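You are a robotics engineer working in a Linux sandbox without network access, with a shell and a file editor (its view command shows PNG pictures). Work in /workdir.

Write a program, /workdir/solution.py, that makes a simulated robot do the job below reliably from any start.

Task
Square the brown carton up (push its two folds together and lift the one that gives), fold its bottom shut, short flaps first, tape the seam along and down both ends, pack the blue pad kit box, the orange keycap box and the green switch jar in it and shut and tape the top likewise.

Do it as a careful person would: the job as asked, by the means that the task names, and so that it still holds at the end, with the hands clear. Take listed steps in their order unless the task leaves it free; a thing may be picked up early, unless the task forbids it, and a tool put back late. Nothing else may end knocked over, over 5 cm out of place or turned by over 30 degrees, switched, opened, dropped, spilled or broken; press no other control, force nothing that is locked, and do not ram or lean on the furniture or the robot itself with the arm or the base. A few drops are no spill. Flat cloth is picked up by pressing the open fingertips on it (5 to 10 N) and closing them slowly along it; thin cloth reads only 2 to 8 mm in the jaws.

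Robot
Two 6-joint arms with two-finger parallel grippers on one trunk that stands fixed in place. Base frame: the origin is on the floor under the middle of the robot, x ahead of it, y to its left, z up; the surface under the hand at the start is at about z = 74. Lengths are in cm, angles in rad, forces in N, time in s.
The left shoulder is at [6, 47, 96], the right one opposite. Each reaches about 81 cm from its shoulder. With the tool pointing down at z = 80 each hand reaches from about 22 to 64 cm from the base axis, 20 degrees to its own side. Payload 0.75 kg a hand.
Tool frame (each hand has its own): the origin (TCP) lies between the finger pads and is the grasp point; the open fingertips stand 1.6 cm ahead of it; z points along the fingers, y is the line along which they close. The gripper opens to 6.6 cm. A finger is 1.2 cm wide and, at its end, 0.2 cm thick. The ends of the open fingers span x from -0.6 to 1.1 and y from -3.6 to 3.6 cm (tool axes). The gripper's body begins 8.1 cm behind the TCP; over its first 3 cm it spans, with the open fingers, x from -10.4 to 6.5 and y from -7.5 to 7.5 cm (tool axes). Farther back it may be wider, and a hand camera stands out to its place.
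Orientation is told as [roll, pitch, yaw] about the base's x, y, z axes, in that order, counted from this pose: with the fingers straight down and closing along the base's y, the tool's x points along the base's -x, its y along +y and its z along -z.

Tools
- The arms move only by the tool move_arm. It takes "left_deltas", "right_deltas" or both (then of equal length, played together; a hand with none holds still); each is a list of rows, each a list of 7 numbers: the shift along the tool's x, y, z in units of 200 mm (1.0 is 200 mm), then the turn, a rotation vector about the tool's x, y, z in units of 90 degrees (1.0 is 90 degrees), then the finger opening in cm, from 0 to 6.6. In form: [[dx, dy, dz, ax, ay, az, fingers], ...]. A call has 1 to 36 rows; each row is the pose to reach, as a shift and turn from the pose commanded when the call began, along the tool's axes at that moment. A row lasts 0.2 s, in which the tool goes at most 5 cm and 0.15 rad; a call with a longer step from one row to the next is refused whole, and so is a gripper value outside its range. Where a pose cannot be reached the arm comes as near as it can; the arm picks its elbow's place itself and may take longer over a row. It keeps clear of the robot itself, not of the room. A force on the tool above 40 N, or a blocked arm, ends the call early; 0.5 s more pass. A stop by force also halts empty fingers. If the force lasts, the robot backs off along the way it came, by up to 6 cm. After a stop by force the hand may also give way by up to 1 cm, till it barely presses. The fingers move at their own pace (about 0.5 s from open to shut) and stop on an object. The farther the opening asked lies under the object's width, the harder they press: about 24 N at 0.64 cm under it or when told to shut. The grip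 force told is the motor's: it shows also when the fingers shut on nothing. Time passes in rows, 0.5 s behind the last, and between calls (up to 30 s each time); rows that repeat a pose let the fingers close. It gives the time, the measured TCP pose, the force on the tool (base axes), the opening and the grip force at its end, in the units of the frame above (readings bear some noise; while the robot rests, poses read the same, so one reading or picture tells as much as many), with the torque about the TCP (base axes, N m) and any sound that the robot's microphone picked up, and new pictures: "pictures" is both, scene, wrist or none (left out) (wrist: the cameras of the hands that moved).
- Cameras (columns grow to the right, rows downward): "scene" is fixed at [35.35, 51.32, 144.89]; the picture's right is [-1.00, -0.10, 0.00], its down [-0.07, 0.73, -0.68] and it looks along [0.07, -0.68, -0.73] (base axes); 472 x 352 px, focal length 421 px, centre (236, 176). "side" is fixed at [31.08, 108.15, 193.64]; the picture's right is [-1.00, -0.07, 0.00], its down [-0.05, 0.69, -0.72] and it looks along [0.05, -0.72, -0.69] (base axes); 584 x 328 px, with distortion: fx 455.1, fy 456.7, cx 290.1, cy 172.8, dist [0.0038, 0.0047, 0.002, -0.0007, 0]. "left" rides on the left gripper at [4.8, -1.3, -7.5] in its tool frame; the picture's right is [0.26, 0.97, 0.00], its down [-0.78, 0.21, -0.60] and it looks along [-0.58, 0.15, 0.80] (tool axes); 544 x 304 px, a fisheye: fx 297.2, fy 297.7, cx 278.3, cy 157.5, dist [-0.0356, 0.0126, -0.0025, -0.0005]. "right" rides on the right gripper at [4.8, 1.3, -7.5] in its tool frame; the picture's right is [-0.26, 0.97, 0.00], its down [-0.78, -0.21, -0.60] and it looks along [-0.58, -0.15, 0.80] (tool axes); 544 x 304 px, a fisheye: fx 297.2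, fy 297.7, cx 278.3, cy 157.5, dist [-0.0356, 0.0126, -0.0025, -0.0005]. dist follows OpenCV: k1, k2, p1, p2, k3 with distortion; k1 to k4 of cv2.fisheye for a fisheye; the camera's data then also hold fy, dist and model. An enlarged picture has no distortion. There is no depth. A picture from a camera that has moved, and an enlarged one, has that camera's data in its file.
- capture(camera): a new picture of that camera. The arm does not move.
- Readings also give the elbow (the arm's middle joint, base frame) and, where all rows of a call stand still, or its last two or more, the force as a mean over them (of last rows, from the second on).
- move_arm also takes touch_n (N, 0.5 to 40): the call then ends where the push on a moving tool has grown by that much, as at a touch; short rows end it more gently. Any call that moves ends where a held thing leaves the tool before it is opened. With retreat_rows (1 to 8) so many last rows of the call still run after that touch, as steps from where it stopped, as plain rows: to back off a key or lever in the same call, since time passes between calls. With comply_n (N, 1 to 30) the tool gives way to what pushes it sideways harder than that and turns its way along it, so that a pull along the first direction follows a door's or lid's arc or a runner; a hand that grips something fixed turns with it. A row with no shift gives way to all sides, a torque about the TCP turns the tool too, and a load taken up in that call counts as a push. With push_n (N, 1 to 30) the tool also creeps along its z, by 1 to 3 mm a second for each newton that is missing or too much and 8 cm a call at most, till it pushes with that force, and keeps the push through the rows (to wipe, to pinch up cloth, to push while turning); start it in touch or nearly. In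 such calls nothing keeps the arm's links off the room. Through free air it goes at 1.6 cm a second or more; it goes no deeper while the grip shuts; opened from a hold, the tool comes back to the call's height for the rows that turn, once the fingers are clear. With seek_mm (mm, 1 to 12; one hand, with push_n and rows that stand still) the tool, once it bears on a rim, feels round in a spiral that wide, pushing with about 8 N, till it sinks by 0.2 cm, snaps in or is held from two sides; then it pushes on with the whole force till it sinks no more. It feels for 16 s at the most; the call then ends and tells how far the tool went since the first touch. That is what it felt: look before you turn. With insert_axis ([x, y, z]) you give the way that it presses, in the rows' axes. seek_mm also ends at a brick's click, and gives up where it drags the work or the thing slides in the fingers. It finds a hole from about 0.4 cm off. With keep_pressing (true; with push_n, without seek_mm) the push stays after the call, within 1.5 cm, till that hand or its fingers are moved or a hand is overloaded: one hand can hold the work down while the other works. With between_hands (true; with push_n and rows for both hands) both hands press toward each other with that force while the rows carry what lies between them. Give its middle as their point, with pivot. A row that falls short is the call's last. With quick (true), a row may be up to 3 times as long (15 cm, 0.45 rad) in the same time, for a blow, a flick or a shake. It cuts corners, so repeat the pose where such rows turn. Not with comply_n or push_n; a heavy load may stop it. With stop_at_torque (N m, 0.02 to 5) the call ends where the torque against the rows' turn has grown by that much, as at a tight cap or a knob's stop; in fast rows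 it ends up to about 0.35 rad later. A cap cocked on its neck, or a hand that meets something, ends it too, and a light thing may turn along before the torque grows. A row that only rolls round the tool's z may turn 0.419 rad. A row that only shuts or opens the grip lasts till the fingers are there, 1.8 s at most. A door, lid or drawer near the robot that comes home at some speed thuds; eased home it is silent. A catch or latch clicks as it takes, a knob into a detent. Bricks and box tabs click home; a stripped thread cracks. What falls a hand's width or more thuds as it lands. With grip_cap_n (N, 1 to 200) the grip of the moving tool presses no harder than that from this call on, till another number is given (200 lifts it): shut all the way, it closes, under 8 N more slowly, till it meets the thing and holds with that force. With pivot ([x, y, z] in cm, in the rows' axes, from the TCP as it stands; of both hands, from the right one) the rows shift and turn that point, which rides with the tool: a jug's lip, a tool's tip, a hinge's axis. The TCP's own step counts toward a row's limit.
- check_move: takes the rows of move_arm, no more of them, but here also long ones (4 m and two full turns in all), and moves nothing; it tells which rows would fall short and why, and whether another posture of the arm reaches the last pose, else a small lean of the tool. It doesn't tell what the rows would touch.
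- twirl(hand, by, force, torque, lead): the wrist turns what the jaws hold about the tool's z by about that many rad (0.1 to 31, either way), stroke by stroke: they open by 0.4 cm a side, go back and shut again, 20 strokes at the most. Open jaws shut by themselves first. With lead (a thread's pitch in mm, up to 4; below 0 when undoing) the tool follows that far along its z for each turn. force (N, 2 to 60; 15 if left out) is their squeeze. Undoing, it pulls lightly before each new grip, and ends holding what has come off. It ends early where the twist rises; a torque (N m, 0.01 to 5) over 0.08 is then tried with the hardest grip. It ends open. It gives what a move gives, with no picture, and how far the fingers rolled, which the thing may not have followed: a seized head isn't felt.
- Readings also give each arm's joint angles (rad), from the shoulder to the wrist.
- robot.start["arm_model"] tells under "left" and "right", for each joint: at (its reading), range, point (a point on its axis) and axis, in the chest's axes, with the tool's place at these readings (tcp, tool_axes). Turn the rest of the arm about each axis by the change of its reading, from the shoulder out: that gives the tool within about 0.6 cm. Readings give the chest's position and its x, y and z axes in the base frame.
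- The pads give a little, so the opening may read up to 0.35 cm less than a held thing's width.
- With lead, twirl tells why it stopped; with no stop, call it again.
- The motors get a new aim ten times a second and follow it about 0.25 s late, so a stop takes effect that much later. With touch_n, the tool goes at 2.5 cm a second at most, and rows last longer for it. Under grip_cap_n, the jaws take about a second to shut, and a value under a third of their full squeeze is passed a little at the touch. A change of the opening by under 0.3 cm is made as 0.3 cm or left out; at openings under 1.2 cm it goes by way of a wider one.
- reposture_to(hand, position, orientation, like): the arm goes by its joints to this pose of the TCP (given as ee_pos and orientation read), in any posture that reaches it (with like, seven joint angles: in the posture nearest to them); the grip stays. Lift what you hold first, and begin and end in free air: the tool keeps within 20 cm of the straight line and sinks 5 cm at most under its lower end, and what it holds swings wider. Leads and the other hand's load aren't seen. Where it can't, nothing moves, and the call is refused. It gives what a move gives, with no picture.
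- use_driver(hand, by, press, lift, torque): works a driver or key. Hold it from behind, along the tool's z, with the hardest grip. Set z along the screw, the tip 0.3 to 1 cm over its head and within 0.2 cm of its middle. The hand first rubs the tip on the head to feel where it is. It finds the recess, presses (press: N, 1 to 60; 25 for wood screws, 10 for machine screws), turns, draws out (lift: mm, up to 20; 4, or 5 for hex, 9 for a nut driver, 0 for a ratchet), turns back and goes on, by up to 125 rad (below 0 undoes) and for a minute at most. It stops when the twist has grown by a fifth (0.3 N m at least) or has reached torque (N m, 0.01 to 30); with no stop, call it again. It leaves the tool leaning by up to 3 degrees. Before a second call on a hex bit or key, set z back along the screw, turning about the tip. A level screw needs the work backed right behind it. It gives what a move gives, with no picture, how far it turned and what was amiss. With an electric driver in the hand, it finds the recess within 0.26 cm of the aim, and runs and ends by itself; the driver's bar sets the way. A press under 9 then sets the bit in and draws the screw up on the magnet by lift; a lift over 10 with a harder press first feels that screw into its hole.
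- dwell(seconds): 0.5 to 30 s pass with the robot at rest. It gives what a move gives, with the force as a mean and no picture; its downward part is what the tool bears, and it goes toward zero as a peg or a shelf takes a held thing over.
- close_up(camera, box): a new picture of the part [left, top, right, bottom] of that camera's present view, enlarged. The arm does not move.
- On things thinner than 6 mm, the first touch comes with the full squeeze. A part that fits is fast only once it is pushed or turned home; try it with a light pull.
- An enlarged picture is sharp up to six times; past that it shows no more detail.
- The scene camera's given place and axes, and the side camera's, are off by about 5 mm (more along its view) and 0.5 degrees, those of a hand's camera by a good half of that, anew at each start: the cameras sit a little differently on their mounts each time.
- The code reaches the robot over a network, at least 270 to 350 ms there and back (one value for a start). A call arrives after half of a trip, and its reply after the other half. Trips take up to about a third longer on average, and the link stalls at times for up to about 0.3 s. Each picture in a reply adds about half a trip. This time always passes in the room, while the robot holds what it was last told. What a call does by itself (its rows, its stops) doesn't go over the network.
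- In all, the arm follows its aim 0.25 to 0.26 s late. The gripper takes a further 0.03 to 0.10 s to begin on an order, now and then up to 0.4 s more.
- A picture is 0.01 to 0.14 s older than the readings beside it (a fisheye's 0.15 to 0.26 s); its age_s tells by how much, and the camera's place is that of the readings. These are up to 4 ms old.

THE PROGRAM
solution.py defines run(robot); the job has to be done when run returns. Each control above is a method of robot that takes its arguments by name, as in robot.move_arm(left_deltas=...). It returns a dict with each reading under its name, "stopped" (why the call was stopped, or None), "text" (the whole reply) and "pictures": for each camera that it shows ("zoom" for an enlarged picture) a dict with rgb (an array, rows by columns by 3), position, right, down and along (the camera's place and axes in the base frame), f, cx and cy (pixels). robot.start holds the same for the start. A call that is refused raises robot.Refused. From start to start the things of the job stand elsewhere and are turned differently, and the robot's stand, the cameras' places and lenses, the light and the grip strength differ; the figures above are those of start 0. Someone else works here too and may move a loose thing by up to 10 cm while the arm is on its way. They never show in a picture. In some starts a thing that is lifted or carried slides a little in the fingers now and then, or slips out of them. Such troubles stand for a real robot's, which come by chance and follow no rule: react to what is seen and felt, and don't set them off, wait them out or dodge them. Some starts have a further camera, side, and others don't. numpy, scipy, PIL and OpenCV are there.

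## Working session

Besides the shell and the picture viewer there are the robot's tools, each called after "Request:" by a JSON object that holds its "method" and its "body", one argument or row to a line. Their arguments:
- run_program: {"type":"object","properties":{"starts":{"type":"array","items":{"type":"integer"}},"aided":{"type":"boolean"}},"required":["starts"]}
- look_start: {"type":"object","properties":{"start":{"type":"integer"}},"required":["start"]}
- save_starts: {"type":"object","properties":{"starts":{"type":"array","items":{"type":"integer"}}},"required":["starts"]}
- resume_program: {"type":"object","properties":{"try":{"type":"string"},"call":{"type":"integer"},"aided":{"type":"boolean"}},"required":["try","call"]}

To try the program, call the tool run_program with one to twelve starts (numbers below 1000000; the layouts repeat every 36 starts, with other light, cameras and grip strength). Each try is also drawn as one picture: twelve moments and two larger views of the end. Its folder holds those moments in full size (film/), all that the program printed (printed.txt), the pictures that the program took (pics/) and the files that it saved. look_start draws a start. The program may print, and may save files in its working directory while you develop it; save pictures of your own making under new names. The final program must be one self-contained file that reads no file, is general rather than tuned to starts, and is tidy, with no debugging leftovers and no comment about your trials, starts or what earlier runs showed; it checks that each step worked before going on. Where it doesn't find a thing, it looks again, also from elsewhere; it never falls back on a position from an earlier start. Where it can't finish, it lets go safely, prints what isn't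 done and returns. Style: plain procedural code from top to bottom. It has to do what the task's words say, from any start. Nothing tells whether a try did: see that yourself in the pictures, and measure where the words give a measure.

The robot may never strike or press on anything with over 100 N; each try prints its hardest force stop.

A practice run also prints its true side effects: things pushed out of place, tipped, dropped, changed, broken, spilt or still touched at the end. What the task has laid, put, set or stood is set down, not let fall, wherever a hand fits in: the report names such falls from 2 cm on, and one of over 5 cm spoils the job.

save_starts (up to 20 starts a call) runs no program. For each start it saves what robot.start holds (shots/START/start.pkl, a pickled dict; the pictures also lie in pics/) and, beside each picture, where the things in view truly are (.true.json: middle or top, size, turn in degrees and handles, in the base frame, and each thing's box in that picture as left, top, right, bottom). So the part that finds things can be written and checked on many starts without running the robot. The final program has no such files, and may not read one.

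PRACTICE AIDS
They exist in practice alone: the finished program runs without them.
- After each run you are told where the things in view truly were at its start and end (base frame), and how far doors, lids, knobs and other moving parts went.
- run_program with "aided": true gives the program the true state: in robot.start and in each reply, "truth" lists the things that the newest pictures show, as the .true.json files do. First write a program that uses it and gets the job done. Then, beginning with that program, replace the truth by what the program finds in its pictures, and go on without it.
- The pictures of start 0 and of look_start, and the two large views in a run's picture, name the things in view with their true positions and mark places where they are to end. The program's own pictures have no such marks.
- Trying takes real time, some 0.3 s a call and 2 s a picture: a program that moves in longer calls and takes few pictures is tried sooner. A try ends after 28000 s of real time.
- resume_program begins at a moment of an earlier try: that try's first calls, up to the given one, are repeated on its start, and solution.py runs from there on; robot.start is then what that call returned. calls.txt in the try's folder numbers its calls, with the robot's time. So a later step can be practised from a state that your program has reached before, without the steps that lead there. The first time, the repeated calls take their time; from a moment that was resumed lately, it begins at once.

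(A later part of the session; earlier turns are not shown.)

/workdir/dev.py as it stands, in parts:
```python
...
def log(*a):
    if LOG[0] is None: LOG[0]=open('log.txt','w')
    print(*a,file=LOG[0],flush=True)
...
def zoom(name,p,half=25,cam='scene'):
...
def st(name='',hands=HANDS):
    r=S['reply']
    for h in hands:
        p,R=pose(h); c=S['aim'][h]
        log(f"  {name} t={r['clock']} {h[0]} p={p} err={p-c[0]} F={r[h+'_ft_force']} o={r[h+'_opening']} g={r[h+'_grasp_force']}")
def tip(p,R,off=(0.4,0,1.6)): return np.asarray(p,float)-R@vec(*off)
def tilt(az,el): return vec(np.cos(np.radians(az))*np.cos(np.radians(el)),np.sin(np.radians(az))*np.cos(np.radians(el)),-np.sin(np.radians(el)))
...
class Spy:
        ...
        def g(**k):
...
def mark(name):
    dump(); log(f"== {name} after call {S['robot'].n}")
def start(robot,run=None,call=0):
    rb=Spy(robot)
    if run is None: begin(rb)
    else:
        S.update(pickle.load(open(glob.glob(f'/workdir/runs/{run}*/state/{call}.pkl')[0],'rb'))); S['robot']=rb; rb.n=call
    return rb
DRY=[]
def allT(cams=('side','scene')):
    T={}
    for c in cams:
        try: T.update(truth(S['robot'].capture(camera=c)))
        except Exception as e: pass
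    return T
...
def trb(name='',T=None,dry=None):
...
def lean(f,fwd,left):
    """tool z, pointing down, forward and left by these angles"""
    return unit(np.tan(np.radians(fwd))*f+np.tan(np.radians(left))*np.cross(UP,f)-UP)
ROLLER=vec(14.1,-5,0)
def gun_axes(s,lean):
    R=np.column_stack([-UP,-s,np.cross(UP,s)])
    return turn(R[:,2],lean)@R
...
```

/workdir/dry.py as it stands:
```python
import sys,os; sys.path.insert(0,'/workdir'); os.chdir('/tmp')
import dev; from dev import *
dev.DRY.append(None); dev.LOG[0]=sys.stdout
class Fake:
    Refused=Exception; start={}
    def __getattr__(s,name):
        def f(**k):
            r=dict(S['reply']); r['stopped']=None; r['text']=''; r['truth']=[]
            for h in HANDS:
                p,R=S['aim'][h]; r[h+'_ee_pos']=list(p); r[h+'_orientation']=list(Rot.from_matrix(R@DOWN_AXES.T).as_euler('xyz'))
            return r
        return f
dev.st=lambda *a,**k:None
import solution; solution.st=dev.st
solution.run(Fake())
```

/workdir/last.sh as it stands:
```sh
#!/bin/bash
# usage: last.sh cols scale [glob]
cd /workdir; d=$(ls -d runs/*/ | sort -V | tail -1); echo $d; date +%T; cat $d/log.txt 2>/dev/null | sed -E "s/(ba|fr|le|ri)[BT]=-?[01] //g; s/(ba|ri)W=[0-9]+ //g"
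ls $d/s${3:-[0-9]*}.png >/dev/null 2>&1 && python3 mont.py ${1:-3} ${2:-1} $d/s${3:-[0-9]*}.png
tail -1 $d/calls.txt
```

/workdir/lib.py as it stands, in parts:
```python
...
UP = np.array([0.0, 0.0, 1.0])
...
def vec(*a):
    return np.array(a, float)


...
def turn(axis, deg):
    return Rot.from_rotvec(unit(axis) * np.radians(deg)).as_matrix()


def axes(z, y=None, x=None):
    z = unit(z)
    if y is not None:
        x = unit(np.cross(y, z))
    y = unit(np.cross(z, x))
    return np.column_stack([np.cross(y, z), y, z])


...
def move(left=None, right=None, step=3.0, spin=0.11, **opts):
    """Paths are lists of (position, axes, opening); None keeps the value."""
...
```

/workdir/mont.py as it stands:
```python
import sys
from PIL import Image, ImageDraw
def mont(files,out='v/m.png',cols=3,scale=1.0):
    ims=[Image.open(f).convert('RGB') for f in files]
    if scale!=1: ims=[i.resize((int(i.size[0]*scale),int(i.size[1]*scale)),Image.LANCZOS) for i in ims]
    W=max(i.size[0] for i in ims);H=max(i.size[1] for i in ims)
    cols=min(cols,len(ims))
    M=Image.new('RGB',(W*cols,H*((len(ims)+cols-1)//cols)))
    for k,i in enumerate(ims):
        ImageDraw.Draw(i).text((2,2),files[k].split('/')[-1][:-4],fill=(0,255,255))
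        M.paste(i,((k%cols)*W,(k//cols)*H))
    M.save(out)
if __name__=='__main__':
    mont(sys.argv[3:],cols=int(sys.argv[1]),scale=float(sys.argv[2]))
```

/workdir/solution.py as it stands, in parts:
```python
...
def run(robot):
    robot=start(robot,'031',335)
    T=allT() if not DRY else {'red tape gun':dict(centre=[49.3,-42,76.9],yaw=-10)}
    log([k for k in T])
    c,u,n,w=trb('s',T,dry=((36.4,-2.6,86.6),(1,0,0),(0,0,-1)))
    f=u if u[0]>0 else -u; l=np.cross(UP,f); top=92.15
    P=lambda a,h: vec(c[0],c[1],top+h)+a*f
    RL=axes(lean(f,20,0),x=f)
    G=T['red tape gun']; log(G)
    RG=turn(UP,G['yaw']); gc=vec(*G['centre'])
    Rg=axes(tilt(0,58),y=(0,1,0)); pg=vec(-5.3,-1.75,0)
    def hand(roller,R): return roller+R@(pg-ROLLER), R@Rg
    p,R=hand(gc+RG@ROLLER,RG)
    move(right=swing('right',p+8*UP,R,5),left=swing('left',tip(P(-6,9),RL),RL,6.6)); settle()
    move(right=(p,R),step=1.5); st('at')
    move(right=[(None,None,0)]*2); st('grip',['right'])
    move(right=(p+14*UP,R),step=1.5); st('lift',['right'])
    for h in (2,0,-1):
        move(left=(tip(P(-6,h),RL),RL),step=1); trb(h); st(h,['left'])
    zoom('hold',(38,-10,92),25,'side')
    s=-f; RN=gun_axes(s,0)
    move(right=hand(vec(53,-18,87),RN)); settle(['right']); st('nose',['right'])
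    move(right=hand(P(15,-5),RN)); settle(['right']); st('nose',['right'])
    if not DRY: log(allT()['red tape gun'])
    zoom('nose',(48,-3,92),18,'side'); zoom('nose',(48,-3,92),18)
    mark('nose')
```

```bash
cd /workdir && ./last.sh 3 1
```

```text
runs/032_start6/
19:42:03
['brown carton', 'blue pad kit box', 'brown carton inside', 'orange keycap box', 'green switch jar', 'brown carton back bottom flap', 'brown carton front bottom flap', 'brown carton left bottom flap', 'brown carton right bottom flap', 'brown carton back wall', 'brown carton left wall', 'brown carton right wall', 'brown carton back top flap', 'brown carton front top flap', 'brown carton left top flap', 'brown carton right top flap']
s: c=[36.4  -2.62 86.6 ] u=[1. 0. 0.] w=[-0. -0. -1.] baB=53 baT=2 frB=51 frT=2 leB=89 leW=88 riB=89 
337 451.9 s capture
```

View /workdir/v/m.png

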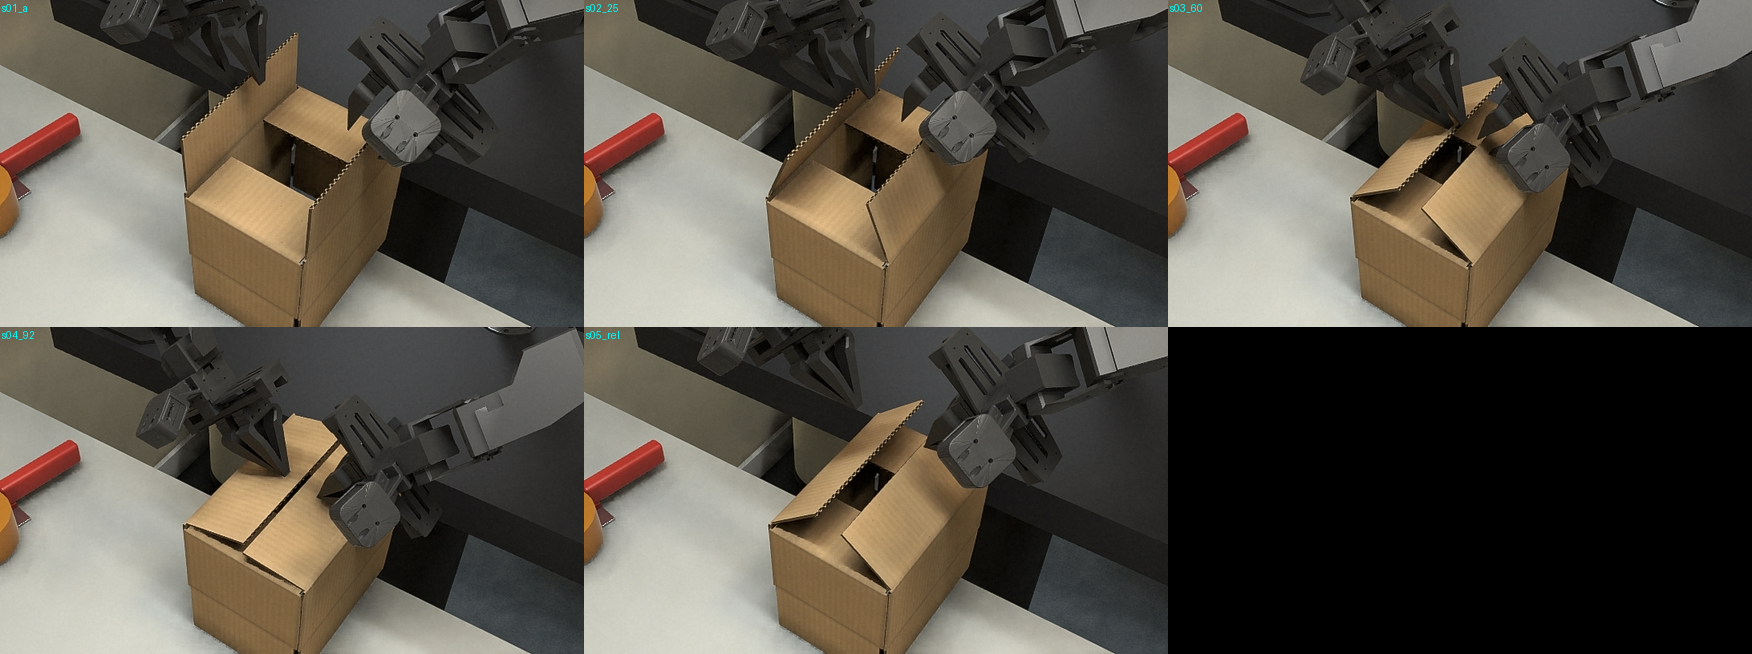

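```bash
cd /workdir && python3 mont.py 3 1 runs/011_start17/s0[1245]*.png runs/010_start17/s01*.png runs/012_start17/s03*.png
```

```text
(no output)
```

View /workdir/v/m.png

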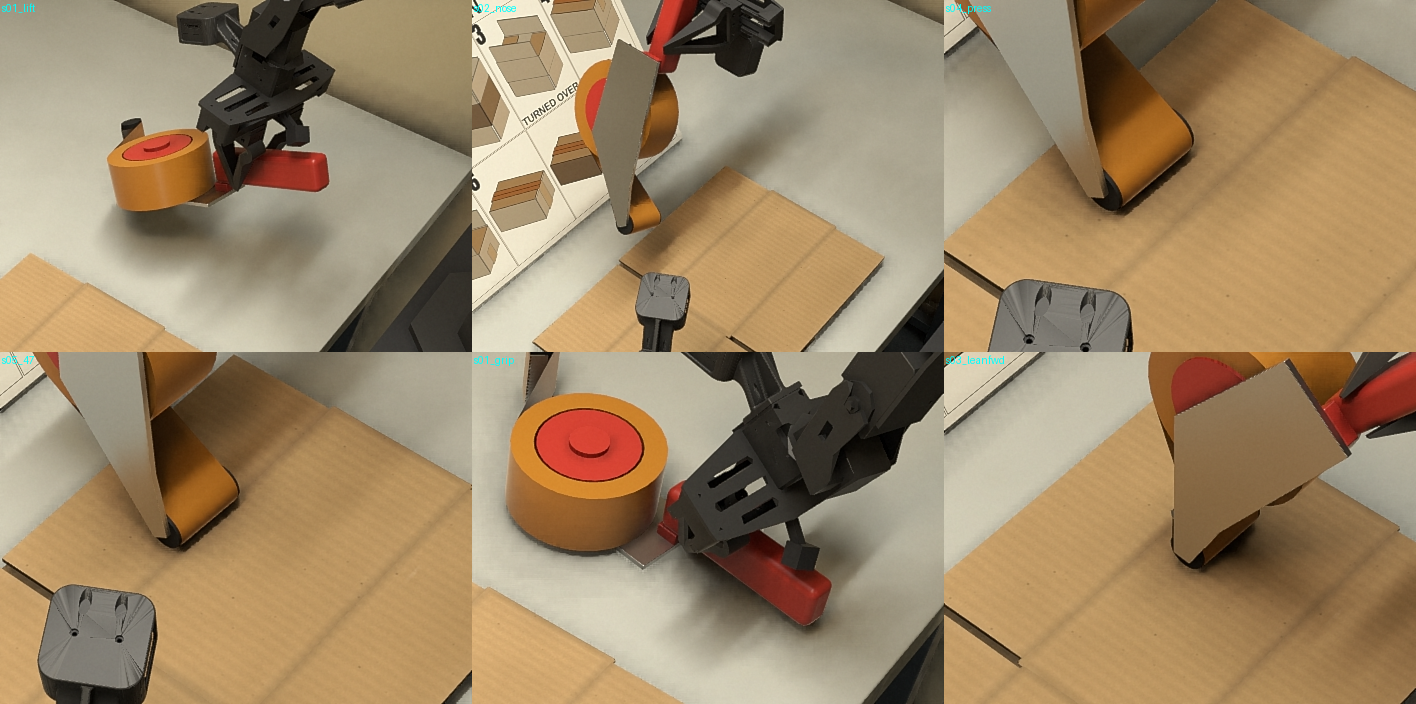

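```bash
cd /workdir && python3 - <<'EOF'
s=open('solution.py').read()
s=s.replace("G=T['red tape gun']; log(G)","G=dict(centre=[49.3,-42,76.9],yaw=-10)").replace("    log([k for k in T])\n","")
s=s.replace("RN=gun_axes(s,0)","RN=gun_axes(s,10)").replace("log(allT()['red tape gun'])","log(allT().get('red tape gun'))")
open('solution.py','w').write(s)
EOF
python3 dry.py | grep -E "LIMIT|Error|Trace"
```

```text
(no output)
```

Request:
{"method": "resume_program", "body": {
  "try": "031_start6",
  "call": 335,
  "aided": true
}}

```text
start 6: the program ran to its end; ended at 492 s after 32 calls; force stops 0; side effects: carton back bottom is still touched; carton front bottom is still touched; tape gun is still touched; tape gun does not stay where it was left; picture: runs/033_start6/film.png
truly, at the start (base frame, cm): brown carton middle [47.3, -4.0, 74.2], turned -90.0 degrees; blue pad kit box middle [37.4, 24.0, 75.9], turned 142.0 degrees; brown carton inside top [42.8, -4.0, 81.8], turned -90.0 degrees; orange keycap box middle [49.8, 21.0, 75.3], turned -90.0 degrees; green switch jar middle [60.3, 19.0, 76.2], turned -90.0 degrees; brown carton front bottom flap middle [38.4, -4.0, 74.2], turned to 0.0 degrees (shut 90.0, open 0.0); brown carton left bottom flap middle [38.8, -0.5, 74.8], turned to 0.0 degrees (shut 90.0, open 0.0); brown carton back bottom flap middle [38.4, -19.0, 75.1], turned to 0.0 degrees (shut 90.0, open 0.0); brown carton left wall middle [47.3, -0.5, 74.8], turned to 2.0 degrees (shut 90.0, open 0.0); brown carton right bottom flap middle [38.8, -22.5, 74.4], turned to -0.0 degrees (shut 90.0, open 0.0); brown carton back wall middle [47.3, -19.0, 75.1], turned to 178.0 degrees (shut 90.0, open 0.0); brown carton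 right wall middle [47.3, -22.5, 74.4], turned to 2.0 degrees (shut 90.0, open 0.0); brown carton left top flap middle [55.8, -0.5, 74.8], turned to 0.0 degrees (shut 90.0, open 0.0); brown carton front top flap middle [56.2, -4.0, 74.2], turned to 0.0 degrees (shut 90.0, open 0.0); brown carton back top flap middle [56.2, -19.0, 75.1], turned to 0.0 degrees (shut 90.0, open 0.0); green plug middle [48.4, 48.5, 74.5], turned -90.0 degrees
truly, at the end (base frame, cm): brown carton middle [36.4, -10.3, 86.6], turned 0.0 degrees; blue pad kit box middle [37.8, 27.7, 75.9], turned 165.0 degrees; brown carton inside top [36.4, -2.6, 91.1], turned 0.0 degrees; orange keycap box middle [50.8, 28.2, 75.3], turned -91.0 degrees; green switch jar middle [60.3, 19.0, 76.2], turned -90.0 degrees; brown carton left bottom flap middle [29.3, -2.7, 91.4], turned to 89.4 degrees (shut 90.0, open 0.0); brown carton front bottom flap middle [36.4, -6.5, 92.5], turned to 78.1 degrees (shut 90.0, open 0.0); red tape gun middle [53.7, -1.9, 102.2], turned 23.0 degrees; brown carton left wall middle [25.5, -2.6, 86.6], turned to 87.5 degrees (shut 90.0, open 0.0); brown carton back bottom flap middle [37.0, 1.3, 92.0], turned to 85.3 degrees (shut 90.0, open 0.0); brown carton back wall middle [37.0, 5.1, 86.6], turned to 92.5 degrees (shut 90.0, open 0.0); brown carton right bottom flap middle [44.1, -2.4, 91.4], turned to 89.6 degrees (shut 90.0, open 0.0); brown carton left top flap middle [25.6, -2.6, 78.2], turned to 1.2 degrees (shut 90.0, open 0.0); brown carton front top flap middle [36.4, -10.2, 77.8], turned to 1.5 degrees (shut 90.0, open 0.0); brown carton right wall middle [47.9, -2.5, 86.6], turned to 87.5 degrees (shut 90.0, open 0.0); brown carton back top flap middle [37.0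, 5.0, 77.8], turned to 1.7 degrees (shut 90.0, open 0.0)
truly, parts that move: brown carton front bottom flap turns from 90 (shut) to 0 (open) degrees: 0 at the start, 0 to 78.1 on the way, 78.1 at the end; brown carton left bottom flap turns from 90 (shut) to 0 (open) degrees: 0 at the start, 0 to 89.4 on the way, 89.4 at the end; brown carton back bottom flap turns from 90 (shut) to 0 (open) degrees: 0 at the start, 0 to 85.3 on the way, 85.3 at the end; brown carton left wall turns from 90 (shut) to 0 (open) degrees: 2 at the start, 2 to 87.6 on the way, 87.5 at the end; brown carton right bottom flap turns from 90 (shut) to 0 (open) degrees: -0 at the start, -0 to 89.6 on the way, 89.6 at the end; brown carton back wall turns from 90 (shut) to 0 (open) degrees: 178 at the start, 92.4 to 178 on the way, 92.5 at the end; brown carton right wall turns from 90 (shut) to 0 (open) degrees: 2 at the start, 2 to 87.6 on the way, 87.5 at the end; brown carton left top flap turns from 90 (shut) to 0 (open) degrees: 0 at the start, 0 to 1.2 on the way, 1.2 at the end
```

```bash
cd /workdir && ./last.sh 3 1
```

```text
runs/033_start6/
19:44:09
s: c=[36.4  -2.62 86.6 ] u=[1. 0. 0.] w=[-0. -0. -1.] baB=53 baT=2 frB=51 frT=2 leB=89 leW=88 riB=89 
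  at t=464.8 l p=[ 29.7   -2.64 102.31] err=[ 0.22 -0.02 -0.21] F=[-0.2, -0.5, -3.6] o=6.61 g=0.2
  at t=464.8 r p=[ 44.27 -42.36  77.24] err=[0.49 0.44 0.34] F=[-2.5, -1.1, 4.6] o=4.98 g=0.1
  grip t=466.2 r p=[ 44.39 -42.33  77.2 ] err=[0.61 0.47 0.3 ] F=[-2.6, -0.8, 2.5] o=2.17 g=29.2
  lift t=469.0 r p=[ 43.23 -42.42  90.27] err=[-0.55  0.38 -0.63] F=[0.7, 1.3, -10.2] o=2.17 g=28.8
2: c=[36.4  -2.52 86.6 ] u=[1. 0. 0.] w=[-0. -0. -1.] baB=67 baT=2 frB=59 frT=2 leB=89 leW=88 riB=89 
  2 t=471.4 l p=[29.8  -2.62 95.54] err=[0.32 0.   0.02] F=[3.4, -12.1, 5.8] o=6.57 g=0.1
0: c=[36.4  -2.62 86.6 ] u=[1. 0. 0.] w=[-0. -0. -1.] baB=77 baT=2 frB=68 frT=2 leB=89 leW=88 riB=89 
  0 t=473.5 l p=[29.88 -2.81 94.63] err=[ 0.4  -0.19  1.11] F=[-0.6, -3.5, 9.5] o=6.57 g=0.1
-1: c=[36.4  -2.62 86.6 ] u=[1. 0. 0.] w=[-0. -0. -1.] baB=85 baT=2 frB=77 frT=2 leB=89 leW=88 riB=90 
  -1 t=475.5 l p=[29.91 -2.81 93.97] err=[ 0.43 -0.19  1.45] F=[0.2, -3.3, 10.7] o=6.54 g=0.0
  nose t=485.0 r p=[ 52.89 -17.83 106.98] err=[0.06 0.17 0.31] F=[7.2, 1.1, -2.3] o=2.17 g=29.0
  nose t=489.4 r p=[ 51.22  -2.54 106.76] err=[-0.01  0.08 -0.06] F=[-2.1, -1.1, -2.3] o=2.17 g=28.5
{'name': 'red tape gun', 'centre': [53.7, -1.9, 102.3], 'size': [30.7, 12.5, 5.8], 'yaw': 23.0, 'tilt': 94, 'foot_top_z': [85.9, 118.6], 'handles': [[50.4, -2.6, 111.2]]}
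== nose after call 367
367 491.6 s close_up
```

View /workdir/v/m.png

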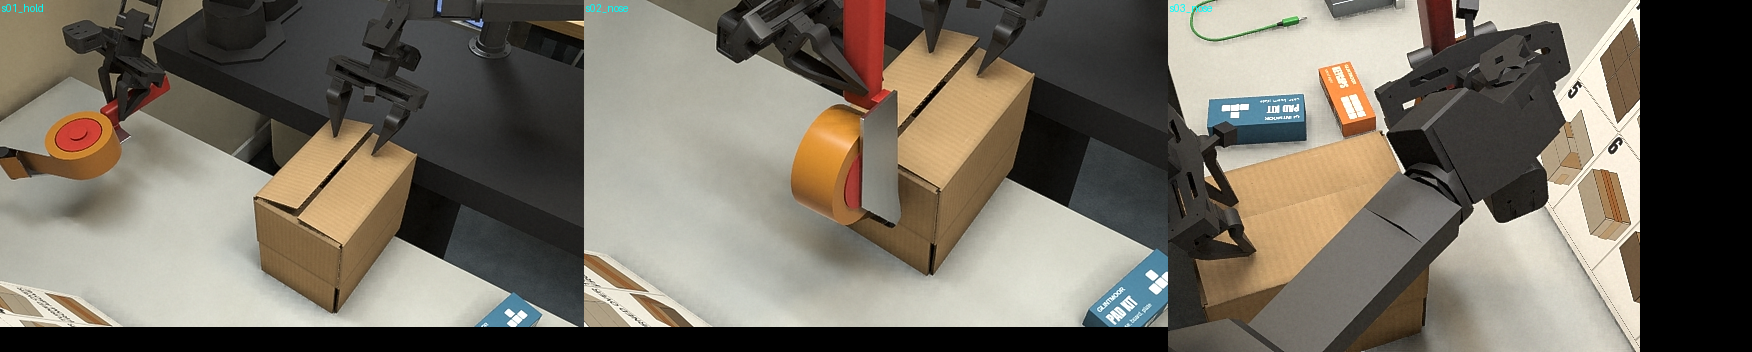

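```bash
cd /workdir && cat > solution.py <<'EOF'
import sys; sys.path.insert(0,'/workdir')
from dev import *
def run(robot):
    robot=start(robot,'033',367)
    c=vec(36.6,-2.6,86.6); f=vec(1,0,0); l=np.cross(UP,f); top=92.15
    P=lambda a,h: vec(c[0],c[1],top+h)+a*f
    RL=turn(f,4)@axes(lean(f,20,0),x=f)
    Rg=axes(tilt(0,54),y=(0,1,0)); pg=vec(-5.5,-1.75,0)
    def hand(a,h,le):
        R=gun_axes(-f,le); return P(a,h)+R@(pg-ROLLER), R@Rg
    def look(n,pic=True):
        st(n)
        if DRY: return
        T=allT(); trb(n,T); g=T.get('red tape gun',{}); log('   gun',g.get('centre'),g.get('handles'),g.get('tilt'),[k for k in T if 'tape' in k and 'gun' not in k])
        if pic: zoom(str(n),(42,-3,90),14,'side')
    move(left=(tip(P(-5,-1.6),RL),RL,4),right=hand(14.5,-5,10),step=1); look('ready')
    move(right=hand(12.2,-5,10),step=0.5); look('wall')
    move(right=hand(12.2,-2,10),step=0.7); look('wall up',0)
    move(right=[hand(12.2,0,10),hand(12.0,0.6,10),hand(11,0.8,10),hand(9,0.7,10)],step=0.5); look('edge')
    move(right=hand(2,0.7,10),step=1); look('mid')
    mark('mid')
EOF
python3 dry.py | grep -E "LIMIT|Error|Trace"
```

```text
(no output)
```

Request:
{"method": "resume_program", "body": {
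  "try": "033_start6",
  "call": 367,
  "aided": true
}}

```text
start 6: the program ran to its end; ended at 510 s after 20 calls; force stops 0; side effects: carton back bottom is still touched; carton front bottom is still touched; tape gun is still touched; picture: runs/034_start6/film.png
truly, at the start (base frame, cm): brown carton middle [47.3, -4.0, 74.2], turned -90.0 degrees; blue pad kit box middle [37.4, 24.0, 75.9], turned 142.0 degrees; brown carton inside top [42.8, -4.0, 81.8], turned -90.0 degrees; orange keycap box middle [49.8, 21.0, 75.3], turned -90.0 degrees; green switch jar middle [60.3, 19.0, 76.2], turned -90.0 degrees; brown carton front bottom flap middle [38.4, -4.0, 74.2], turned to 0.0 degrees (shut 90.0, open 0.0); brown carton left bottom flap middle [38.8, -0.5, 74.8], turned to 0.0 degrees (shut 90.0, open 0.0); brown carton back bottom flap middle [38.4, -19.0, 75.1], turned to 0.0 degrees (shut 90.0, open 0.0); brown carton left wall middle [47.3, -0.5, 74.8], turned to 2.0 degrees (shut 90.0, open 0.0); brown carton right bottom flap middle [38.8, -22.5, 74.4], turned to -0.0 degrees (shut 90.0, open 0.0); brown carton back wall middle [47.3, -19.0, 75.1], turned to 178.0 degrees (shut 90.0, open 0.0); brown carton right wall middle [47.3, -22.5, 74.4], turned to 2.0 degrees (shut 90.0, open 0.0); brown carton left top flap middle [55.8, -0.5, 74.8], turned to 0.0 degrees (shut 90.0, open 0.0); brown carton front top flap middle [56.2, -4.0, 74.2], turned to 0.0 degrees (shut 90.0, open 0.0); brown carton back top flap middle [56.2, -19.0, 75.1], turned to 0.0 degrees (shut 90.0, open 0.0); green plug middle [48.4, 48.5, 74.5], turned -90.0 degrees
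truly, at the end (base frame, cm): brown carton middle [36.6, -10.1, 86.6], turned -1.0 degrees; blue pad kit box middle [37.8, 27.7, 75.9], turned 165.0 degrees; brown carton inside top [36.7, -2.5, 91.1], turned -1.0 degrees; orange keycap box middle [50.8, 28.2, 75.3], turned -91.0 degrees; green switch jar middle [60.3, 19.0, 76.2], turned -90.0 degrees; brown carton left bottom flap middle [29.4, -2.4, 91.3], turned to 89.7 degrees (shut 90.0, open 0.0); brown carton front bottom flap middle [36.7, -6.3, 91.8], turned to 89.3 degrees (shut 90.0, open 0.0); red tape gun middle [41.1, -2.2, 108.0], turned 4.0 degrees; brown carton left wall middle [25.6, -2.3, 86.6], turned to 89.4 degrees (shut 90.0, open 0.0); brown carton back bottom flap middle [36.9, 1.4, 91.8], turned to 89.2 degrees (shut 90.0, open 0.0); brown carton back wall middle [37.0, 5.2, 86.6], turned to 90.6 degrees (shut 90.0, open 0.0); brown carton right bottom flap middle [44.2, -2.5, 91.3], turned to 89.6 degrees (shut 90.0, open 0.0); brown carton left top flap middle [25.7, -2.3, 78.2], turned to 1.2 degrees (shut 90.0, open 0.0); brown carton front top flap middle [36.6, -10.0, 77.8], turned to 1.5 degrees (shut 90.0, open 0.0); brown carton right wall middle [48.0, -2.6, 86.6], turned to 89.4 degrees (shut 90.0, open 0.0); brown carton back top flap middle [37.0, 5.2, 77.8], turned to 0.6 degrees (shut 90.0, open 0.0)
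truly, parts that move: brown carton front bottom flap turns from 90 (shut) to 0 (open) degrees: 0 at the start, 0 to 89.3 on the way, 89.3 at the end; brown carton left bottom flap turns from 90 (shut) to 0 (open) degrees: 0 at the start, 0 to 89.7 on the way, 89.7 at the end; brown carton back bottom flap turns from 90 (shut) to 0 (open) degrees: 0 at the start, 0 to 89.2 on the way, 89.2 at the end; brown carton left wall turns from 90 (shut) to 0 (open) degrees: 2 at the start, 2 to 89.4 on the way, 89.4 at the end; brown carton right bottom flap turns from 90 (shut) to 0 (open) degrees: -0 at the start, -0 to 89.7 on the way, 89.6 at the end; brown carton back wall turns from 90 (shut) to 0 (open) degrees: 178 at the start, 90.6 to 178 on the way, 90.6 at the end; brown carton right wall turns from 90 (shut) to 0 (open) degrees: 2 at the start, 2 to 89.4 on the way, 89.4 at the end; brown carton left top flap turns from 90 (shut) to 0 (open) degrees: 0 at the start, 0 to 1.2 on the way, 1.2 at the end
```

```bash
cd /workdir && ./last.sh 2 1.3
```

```text
runs/034_start6/
19:46:45
  ready t=493.0 l p=[30.21 -3.27 93.5 ] err=[-0.47 -0.57  1.59] F=[-6.2, 11.0, 6.3] o=4.03 g=0.4
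  ready t=493.0 r p=[ 50.92  -2.45 106.97] err=[ 0.02  0.15 -0.05] F=[-9.7, -7.4, -8.1] o=2.17 g=28.4
ready: c=[36.68 -2.32 86.6 ] u=[ 1.   -0.01  0.  ] w=[-0. -0. -1.] baB=88 frB=88 leB=90 leW=87 riB=90 
   gun [53.4, -2.1, 101.8] [[50.2, -2.2, 110.8]] 91 []
  wall t=496.9 l p=[30.22 -3.29 93.5 ] err=[-0.46 -0.59  1.59] F=[-6.4, 9.8, 7.2] o=4.03 g=0.4
  wall t=496.9 r p=[ 49.59  -3.03 106.14] err=[ 0.99 -0.43 -0.88] F=[16.8, 8.6, -2.4] o=2.17 g=28.3
wall: c=[36.68 -2.42 86.6 ] u=[ 1.   -0.01  0.  ] w=[-0. -0. -1.] baB=88 frB=88 leB=90 leW=87 riB=90 
   gun [52.2, -2.8, 101.1] [[48.8, -2.7, 110.0]] 90 []
  wall up t=500.1 l p=[30.22 -3.31 93.5 ] err=[-0.46 -0.61  1.59] F=[-5.2, 8.6, 6.6] o=4.03 g=0.1
  wall up t=500.1 r p=[ 49.38  -2.94 109.12] err=[ 0.78 -0.34 -0.9 ] F=[0.5, -1.7, -9.7] o=2.17 g=28.6
wall up: c=[36.68 -2.42 86.6 ] u=[ 1.   -0.01  0.  ] w=[-0. -0. -1.] baB=88 frB=88 frT=2 leB=90 leW=87 riB=90 
   gun [52.0, -2.7, 104.1] [[48.6, -2.7, 113.0]] 90 []
  TEXT 380 heard: rip
  edge t=504.7 l p=[30.24 -3.35 93.49] err=[-0.44 -0.65  1.58] F=[-4.8, 5.4, 7.2] o=4.03 g=0.4
  edge t=504.7 r p=[ 47.42  -3.74 112.28] err=[ 2.02 -1.14 -0.44] F=[17.6, 8.7, 0.2] o=2.2 g=28.8
edge: c=[36.68 -2.42 86.6 ] u=[ 1.   -0.01  0.  ] w=[-0. -0. -1.] baB=88 frB=88 frT=2 leB=90 leW=89 riB=90 
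   gun [50.2, -3.4, 107.4] [[46.3, -3.5, 116.0]] 92 []
  TEXT 384 heard: rip
  mid t=508.4 l p=[30.25 -3.34 93.38] err=[-0.43 -0.64  1.47] F=[-4.5, 4.6, 7.1] o=4.03 g=0.0
  mid t=508.4 r p=[ 38.53  -2.45 113.15] err=[0.13 0.15 0.43] F=[9.2, 7.1, 1.0] o=2.17 g=28.5
mid: c=[36.68 -2.42 86.6 ] u=[ 1.   -0.01  0.  ] w=[-0. -0. -1.] baB=89 frB=89 frT=2 leB=90 leW=89 riB=90 
   gun [41.1, -2.1, 108.0] [[37.8, -2.3, 116.9]] 91 []
== mid after call 387
387 509.6 s close_up
```

View /workdir/v/m.png

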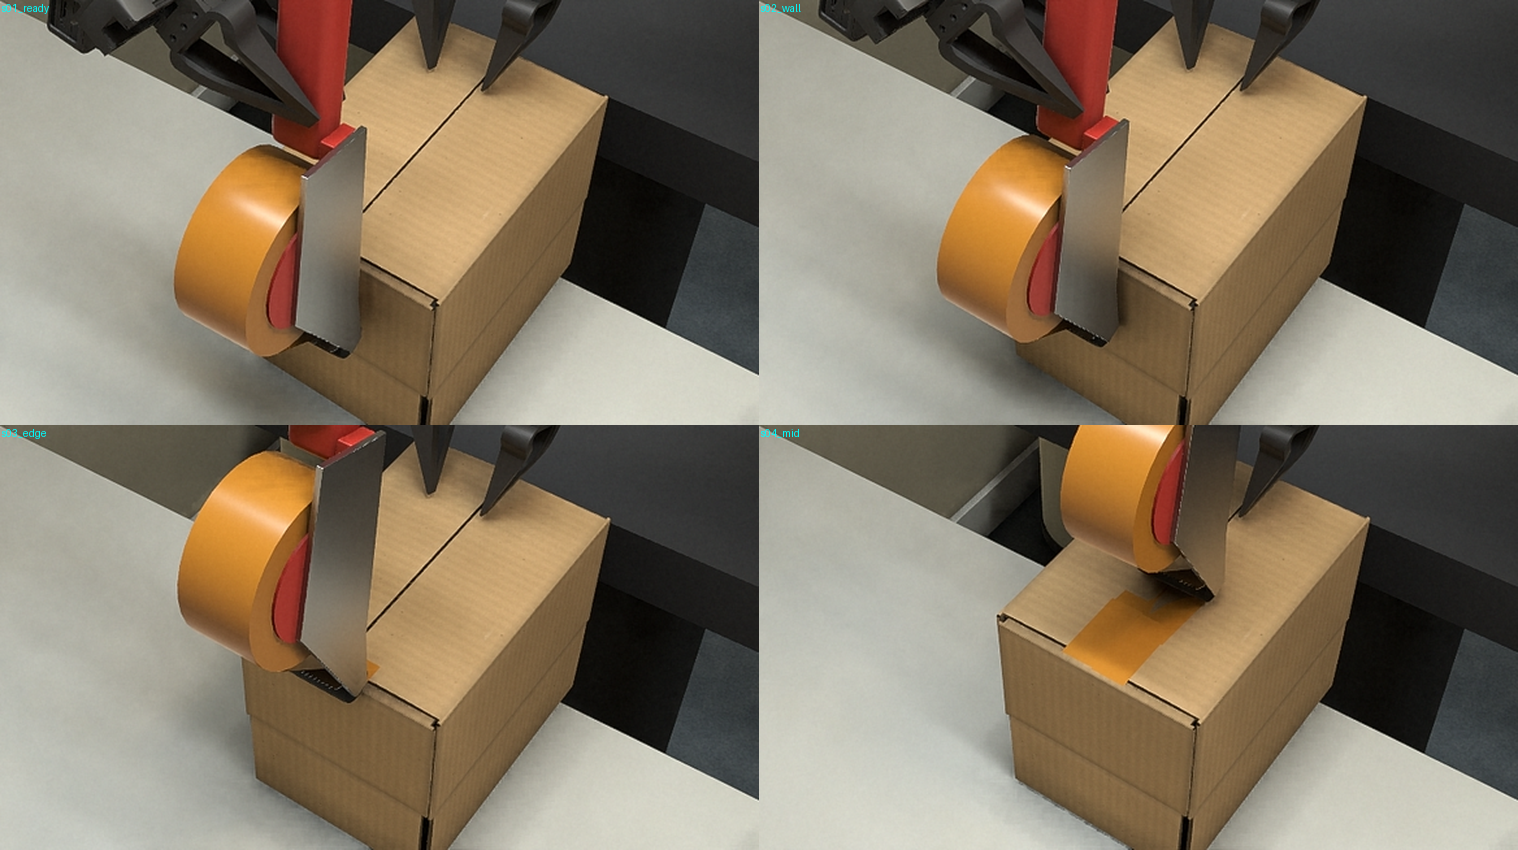

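```bash
cd /workdir
cat > solution.py <<'EOF'
import sys; sys.path.insert(0,'/workdir')
from dev import *
def run(robot):
    robot=start(robot,'033',367)
    c=vec(36.7,-2.4,86.6); f=vec(1,0,0); l=np.cross(UP,f); top=92.15
    P=lambda a,h: vec(c[0],c[1],top+h)+a*f
    RL=turn(f,4)@axes(lean(f,20,0),x=f)
    Rg=axes(tilt(0,54),y=(0,1,0)); pg=vec(-5.5,-1.75,0)
    def hand(a,h,le):
        R=gun_axes(-f,le); return P(a,h)+R@(pg-ROLLER), R@Rg
    def look(n,pic=True,a=5):
        st(n)
        if DRY: return
        T=allT(); trb(n,T); g=T.get('red tape gun',{}); log('   gun',g.get('centre'),g.get('handles'),g.get('tilt'),[k for k in T if 'tape' in k and 'gun' not in k])
        if pic: zoom(str(n),P(a,0),14,'side')
    move(left=(tip(P(-5,-1.6),RL),RL,4),right=hand(14.5,-4.5,5),step=1)
    move(right=hand(10.8,-4.5,5),step=0.5); look('wall',0)
    move(right=hand(10.8,-1.5,5),step=0.5); look('wall up')
    move(right=[hand(11,0.6,8),hand(11,1.4,10),hand(9,0.9,10),hand(7,0.6,10)],step=0.5); look('edge',0)
    move(right=hand(2,0.6,10),step=1); look('mid')
    mark('mid')
    move(left=(tip(P(-5,3),RL),RL),step=1); look('left off')
    R2=axes(lean(f,0,-30),x=f)
    move(left=[(tip(P(-5,3)+8*l,R2),R2,0),(tip(P(0,2)+6*l,R2),R2),(tip(P(0,-0.6)+6*l,R2),R2)],step=1.5); look('left on')
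    move(right=[hand(-7,0.6,15),hand(-10,0.6,35)],step=1); look('end',a=-5)
    mark('end')
    move(right=[hand(-11.5,0.5,45),hand(-12.2,-0.3,50),hand(-11.8,-1.5,55),hand(-11.3,-3,55),hand(-11.3,-5,55)],step=0.5); look('down',a=-10); zoom('down',P(-11,-3),14)
    mark('down')
    move(right=hand(-11.3,-5,25),step=0.5); look('cut',a=-10)
    move(right=hand(-15,-5,25),step=0.5); look('off',a=-10); zoom('off',P(-11,-3),14)
    mark('off')
EOF
python3 dry.py | grep -E "LIMIT|Error|Trace"
```

```text
  LIMIT right [5] [ 18.12  -2.4  110.67] [ 1.38 -0.21  1.99 -0.56  0.35  3.06] 37.8
  LIMIT right [5] [ 17.67  -2.4  110.48] [ 1.4  -0.21  2.   -0.64  0.35  3.14] 37.5
  LIMIT right [5] [ 18.38  -2.4  105.29] [ 1.35 -0.15  2.11 -0.65  0.19 -3.06] 35.0
  LIMIT right [5] [ 16.36  -2.4  106.29] [ 1.38 -0.18  2.08 -0.38  0.25  3.04] 35.7
```

Request:
{"method": "resume_program", "body": {
  "try": "033_start6",
  "call": 367,
  "aided": true
}}

```text
start 6: the program ran to its end; ended at 537 s after 43 calls; force stops 0; side effects: carton back bottom is still touched; tape gun is still touched; picture: runs/035_start6/film.png
truly, at the start (base frame, cm): brown carton middle [47.3, -4.0, 74.2], turned -90.0 degrees; blue pad kit box middle [37.4, 24.0, 75.9], turned 142.0 degrees; brown carton inside top [42.8, -4.0, 81.8], turned -90.0 degrees; orange keycap box middle [49.8, 21.0, 75.3], turned -90.0 degrees; green switch jar middle [60.3, 19.0, 76.2], turned -90.0 degrees; brown carton front bottom flap middle [38.4, -4.0, 74.2], turned to 0.0 degrees (shut 90.0, open 0.0); brown carton left bottom flap middle [38.8, -0.5, 74.8], turned to 0.0 degrees (shut 90.0, open 0.0); brown carton back bottom flap middle [38.4, -19.0, 75.1], turned to 0.0 degrees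 (shut 90.0, open 0.0); brown carton left wall middle [47.3, -0.5, 74.8], turned to 2.0 degrees (shut 90.0, open 0.0); brown carton right bottom flap middle [38.8, -22.5, 74.4], turned to -0.0 degrees (shut 90.0, open 0.0); brown carton back wall middle [47.3, -19.0, 75.1], turned to 178.0 degrees (shut 90.0, open 0.0); brown carton right wall middle [47.3, -22.5, 74.4], turned to 2.0 degrees (shut 90.0, open 0.0); brown carton left top flap middle [55.8, -0.5, 74.8], turned to 0.0 degrees (shut 90.0, open 0.0); brown carton front top flap middle [56.2, -4.0, 74.2], turned to 0.0 degrees (shut 90.0, open 0.0); brown carton back top flap middle [56.2, -19.0, 75.1], turned to 0.0 degrees (shut 90.0, open 0.0); green plug middle [48.4, 48.5, 74.5], turned -90.0 degrees
truly, at the end (base frame, cm): brown carton middle [36.7, -10.4, 86.6], turned 0.0 degrees; blue pad kit box middle [37.8, 27.7, 75.9], turned 165.0 degrees; brown carton inside top [36.7, -2.7, 91.1], turned 0.0 degrees; orange keycap box middle [50.8, 28.2, 75.3], turned -91.0 degrees; green switch jar middle [60.3, 19.0, 76.2], turned -90.0 degrees; brown carton back bottom flap middle [37.4, 1.3, 92.5], turned to 77.4 degrees (shut 90.0, open 0.0); brown carton back wall middle [37.4, 5.0, 86.6], turned to 92.4 degrees (shut 90.0, open 0.0); red tape gun middle [19.3, -1.2, 103.3], turned 1.0 degrees; brown carton left bottom flap middle [29.7, -2.8, 91.4], turned to 89.2 degrees (shut 90.0, open 0.0); brown carton right bottom flap middle [44.4, -2.6, 91.4], turned to 89.4 degrees (shut 90.0, open 0.0); brown carton front bottom flap middle [36.7, -7.3, 94.0], turned to 52.8 degrees (shut 90.0, open 0.0); brown carton left wall middle [25.9, -2.6, 86.6], turned to 87.6 degrees (shut 90.0, open 0.0);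 brown carton right wall middle [48.2, -2.7, 86.6], turned to 87.6 degrees (shut 90.0, open 0.0); brown carton back top flap middle [37.4, 5.0, 77.8], turned to 0.1 degrees (shut 90.0, open 0.0); brown carton left top flap middle [25.9, -2.6, 78.2], turned to 1.2 degrees (shut 90.0, open 0.0); brown carton right top flap middle [48.2, -2.8, 78.2], turned to -0.0 degrees (shut 90.0, open 0.0)
truly, parts that move: brown carton front bottom flap turns from 90 (shut) to 0 (open) degrees: 0 at the start, 0 to 89.8 on the way, 52.8 at the end; brown carton left bottom flap turns from 90 (shut) to 0 (open) degrees: 0 at the start, 0 to 90 on the way, 89.2 at the end; brown carton back bottom flap turns from 90 (shut) to 0 (open) degrees: 0 at the start, 0 to 89.4 on the way, 77.4 at the end; brown carton left wall turns from 90 (shut) to 0 (open) degrees: 2 at the start, 2 to 87.6 on the way, 87.6 at the end; brown carton right bottom flap turns from 90 (shut) to 0 (open) degrees: -0 at the start, -0 to 89.7 on the way, 89.4 at the end; brown carton back wall turns from 90 (shut) to 0 (open) degrees: 178 at the start, 92.4 to 178 on the way, 92.4 at the end; brown carton right wall turns from 90 (shut) to 0 (open) degrees: 2 at the start, 2 to 87.6 on the way, 87.6 at the end; brown carton left top flap turns from 90 (shut) to 0 (open) degrees: 0 at the start, 0 to 1.2 on the way, 1.2 at the end
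```

```bash
cd /workdir && ./last.sh 3 1
```

```text
runs/035_start6/
19:49:33
  wall t=495.7 l p=[30.26 -3.19 93.43] err=[-0.52 -0.69  1.52] F=[-3.7, 1.4, 9.1] o=4.03 g=0.3
  wall t=495.7 r p=[ 50.65  -3.43 106.44] err=[ 1.62 -1.03 -1.02] F=[19.7, 8.7, -2.0] o=2.17 g=28.5
wall: c=[36.7  -2.62 86.6 ] u=[1. 0. 0.] w=[-0. -0. -1.] baB=89 frB=89 frT=2 leB=90 leW=87 riB=90 
   gun [52.9, -3.2, 101.8] [[50.0, -3.1, 110.9]] 90 []
  wall up t=498.7 l p=[30.26 -3.19 93.43] err=[-0.52 -0.69  1.52] F=[-2.9, 1.2, 8.1] o=4.03 g=0.0
  wall up t=498.7 r p=[ 50.31  -3.34 110.27] err=[ 1.28 -0.94 -0.19] F=[-7.7, -8.1, -10.3] o=2.17 g=28.8
wall up: c=[36.7  -2.62 86.6 ] u=[1. 0. 0.] w=[-0. -0. -1.] baB=89 frB=89 frT=2 leB=90 leW=87 riB=90 
   gun [52.6, -3.0, 105.7] [[49.6, -3.1, 114.7]] 91 []
  edge t=505.0 l p=[30.27 -3.2  93.36] err=[-0.51 -0.7   1.45] F=[-3.2, 0.1, 7.3] o=4.03 g=0.5
  edge t=505.0 r p=[ 43.91  -2.28 112.5 ] err=[ 0.41  0.12 -0.12] F=[11.8, 9.0, 1.7] o=2.17 g=28.6
edge: c=[36.78 -2.62 86.6 ] u=[ 1.   -0.01  0.  ] w=[-0. -0. -1.] baB=89 frB=90 frT=2 leB=90 leW=88 riB=90 
   gun [46.4, -1.9, 108.0] [[42.9, -2.1, 116.9]] 91 []
  TEXT 380 heard: snap
  mid t=507.7 l p=[30.27 -3.2  93.33] err=[-0.51 -0.7   1.42] F=[-2.7, 0.2, 7.2] o=4.03 g=0.0
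  mid t=507.7 r p=[ 38.52  -2.12 112.46] err=[ 0.02  0.28 -0.16] F=[9.8, 8.3, -0.8] o=2.17 g=28.8
mid: c=[36.78 -2.62 86.6 ] u=[ 1.   -0.01  0.  ] w=[-0. -0. -1.] baB=89 frB=90 frT=2 leB=90 leW=88 riB=90 
   gun [41.1, -1.7, 108.0] [[37.6, -1.9, 116.9]] 91 []
== mid after call 383
  TEXT 384 heard: rip
  left off t=511.0 l p=[30.93 -2.39 96.62] err=[0.15 0.11 0.11] F=[-1.8, 2.4, -3.3] o=4.03 g=0.1
  left off t=511.0 r p=[ 38.44  -2.2  112.78] err=[-0.06  0.2   0.16] F=[6.8, 5.3, -0.5] o=2.17 g=28.9
left off: c=[36.78 -2.42 86.6 ] u=[ 1.   -0.01  0.  ] w=[-0. -0. -1.] baB=86 baT=2 frB=87 leB=90 leW=88 riB=90 
   gun [41.0, -1.8, 108.4] [[37.5, -2.0, 117.2]] 91 []
  left on t=516.0 l p=[36.63  4.68 93.69] err=[0.33 0.28 0.75] F=[-0.6, 0.5, 5.2] o=0.0 g=21.2
  left on t=516.0 r p=[ 38.41  -2.21 112.87] err=[-0.09  0.19  0.25] F=[5.3, 4.1, -1.6] o=2.17 g=28.7
left on: c=[36.78 -2.52 86.6 ] u=[ 1.   -0.01  0.  ] w=[-0. -0. -1.] baB=86 frB=86 leB=90 leW=88 riB=90 
   gun [41.0, -1.8, 108.4] [[37.5, -2.0, 117.3]] 91 []
  LIMIT right [5] [ 18.12  -2.4  110.67] [ 1.38 -0.21  1.99 -0.56  0.35  3.06] 37.8
  TEXT 392 heard: snap
  end t=522.6 l p=[36.63  4.61 93.66] err=[0.33 0.21 0.72] F=[-0.3, -0.7, 6.2] o=0.0 g=20.9
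  end t=522.6 r p=[ 17.68  -1.91 111.06] err=[-0.44  0.49  0.39] F=[2.3, 8.8, -1.3] o=2.17 g=29.2
end: c=[36.78 -2.62 86.6 ] u=[ 1.   -0.01  0.  ] w=[-0. -0. -1.] baB=85 frB=85 leB=90 leW=88 riB=90 
   gun [21.8, -1.5, 108.2] [[15.0, -1.7, 114.8]] 91 []
== end after call 395
  LIMIT right [5] [ 17.67  -2.4  110.48] [ 1.4  -0.21  2.   -0.64  0.35  3.14] 37.5
  TEXT 396 right hand out of reach, approached as far as the arm can: row 1 (row 1: joint 6 at its end (1 is at the shoulder); short by 0.7 cm and 0.017 rad)
  down t=525.2 l p=[36.63  4.61 93.67] err=[0.33 0.21 0.73] F=[0.7, -1.0, 6.3] o=0.0 g=21.4
  down t=525.2 r p=[ 17.66  -1.95 111.05] err=[0. 0. 0.] F=[0.3, 6.6, -4.1] o=2.17 g=28.7
down: c=[36.78 -2.62 86.6 ] u=[ 1.   -0.01  0.  ] w=[-0. -0. -1.] baB=85 frB=85 leB=90 leW=88 riB=90 
   gun [21.8, -1.5, 108.2] [[15.0, -1.7, 114.8]] 91 []
== down after call 401
  LIMIT right [5] [ 17.88  -1.99 110.62] [ 1.38 -0.2   1.98 -0.52  0.34  3.03] 38.0
  TEXT 402 heard: rip
  cut t=530.8 l p=[36.63  4.58 93.79] err=[0.33 0.18 0.85] F=[-0.8, -0.4, 6.3] o=0.0 g=21.2
  cut t=530.8 r p=[ 19.38  -1.43 107.98] err=[-0.68  0.97  1.69] F=[-2.0, -0.3, 3.8] o=2.17 g=29.2
cut: c=[36.78 -2.62 86.6 ] u=[ 1.   -0.01  0.  ] w=[-0. -0. -1.] baB=79 frB=53 leB=90 leW=88 riB=89 
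   gun [23.0, -0.9, 104.4] [[17.4, -1.2, 112.1]] 92 []
  LIMIT right [5] [ 16.36  -2.4  106.29] [ 1.38 -0.18  2.08 -0.38  0.25  3.04] 35.7
  off t=534.9 l p=[36.62  4.57 93.83] err=[0.32 0.17 0.89] F=[-0.3, 0.3, 6.7] o=0.0 g=20.7
  off t=534.9 r p=[ 15.87  -1.58 106.94] err=[-0.49  0.82  0.65] F=[3.9, 8.4, -4.1] o=2.17 g=28.8
off: c=[36.78 -2.72 86.6 ] u=[ 1.   -0.01  0.  ] w=[-0. -0. -1.] baB=78 frB=53 leB=89 leW=88 riB=89 
   gun [19.4, -1.2, 103.3] [[13.8, -1.2, 111.1]] 90 []
== off after call 410
410 536.7 s close_up
```

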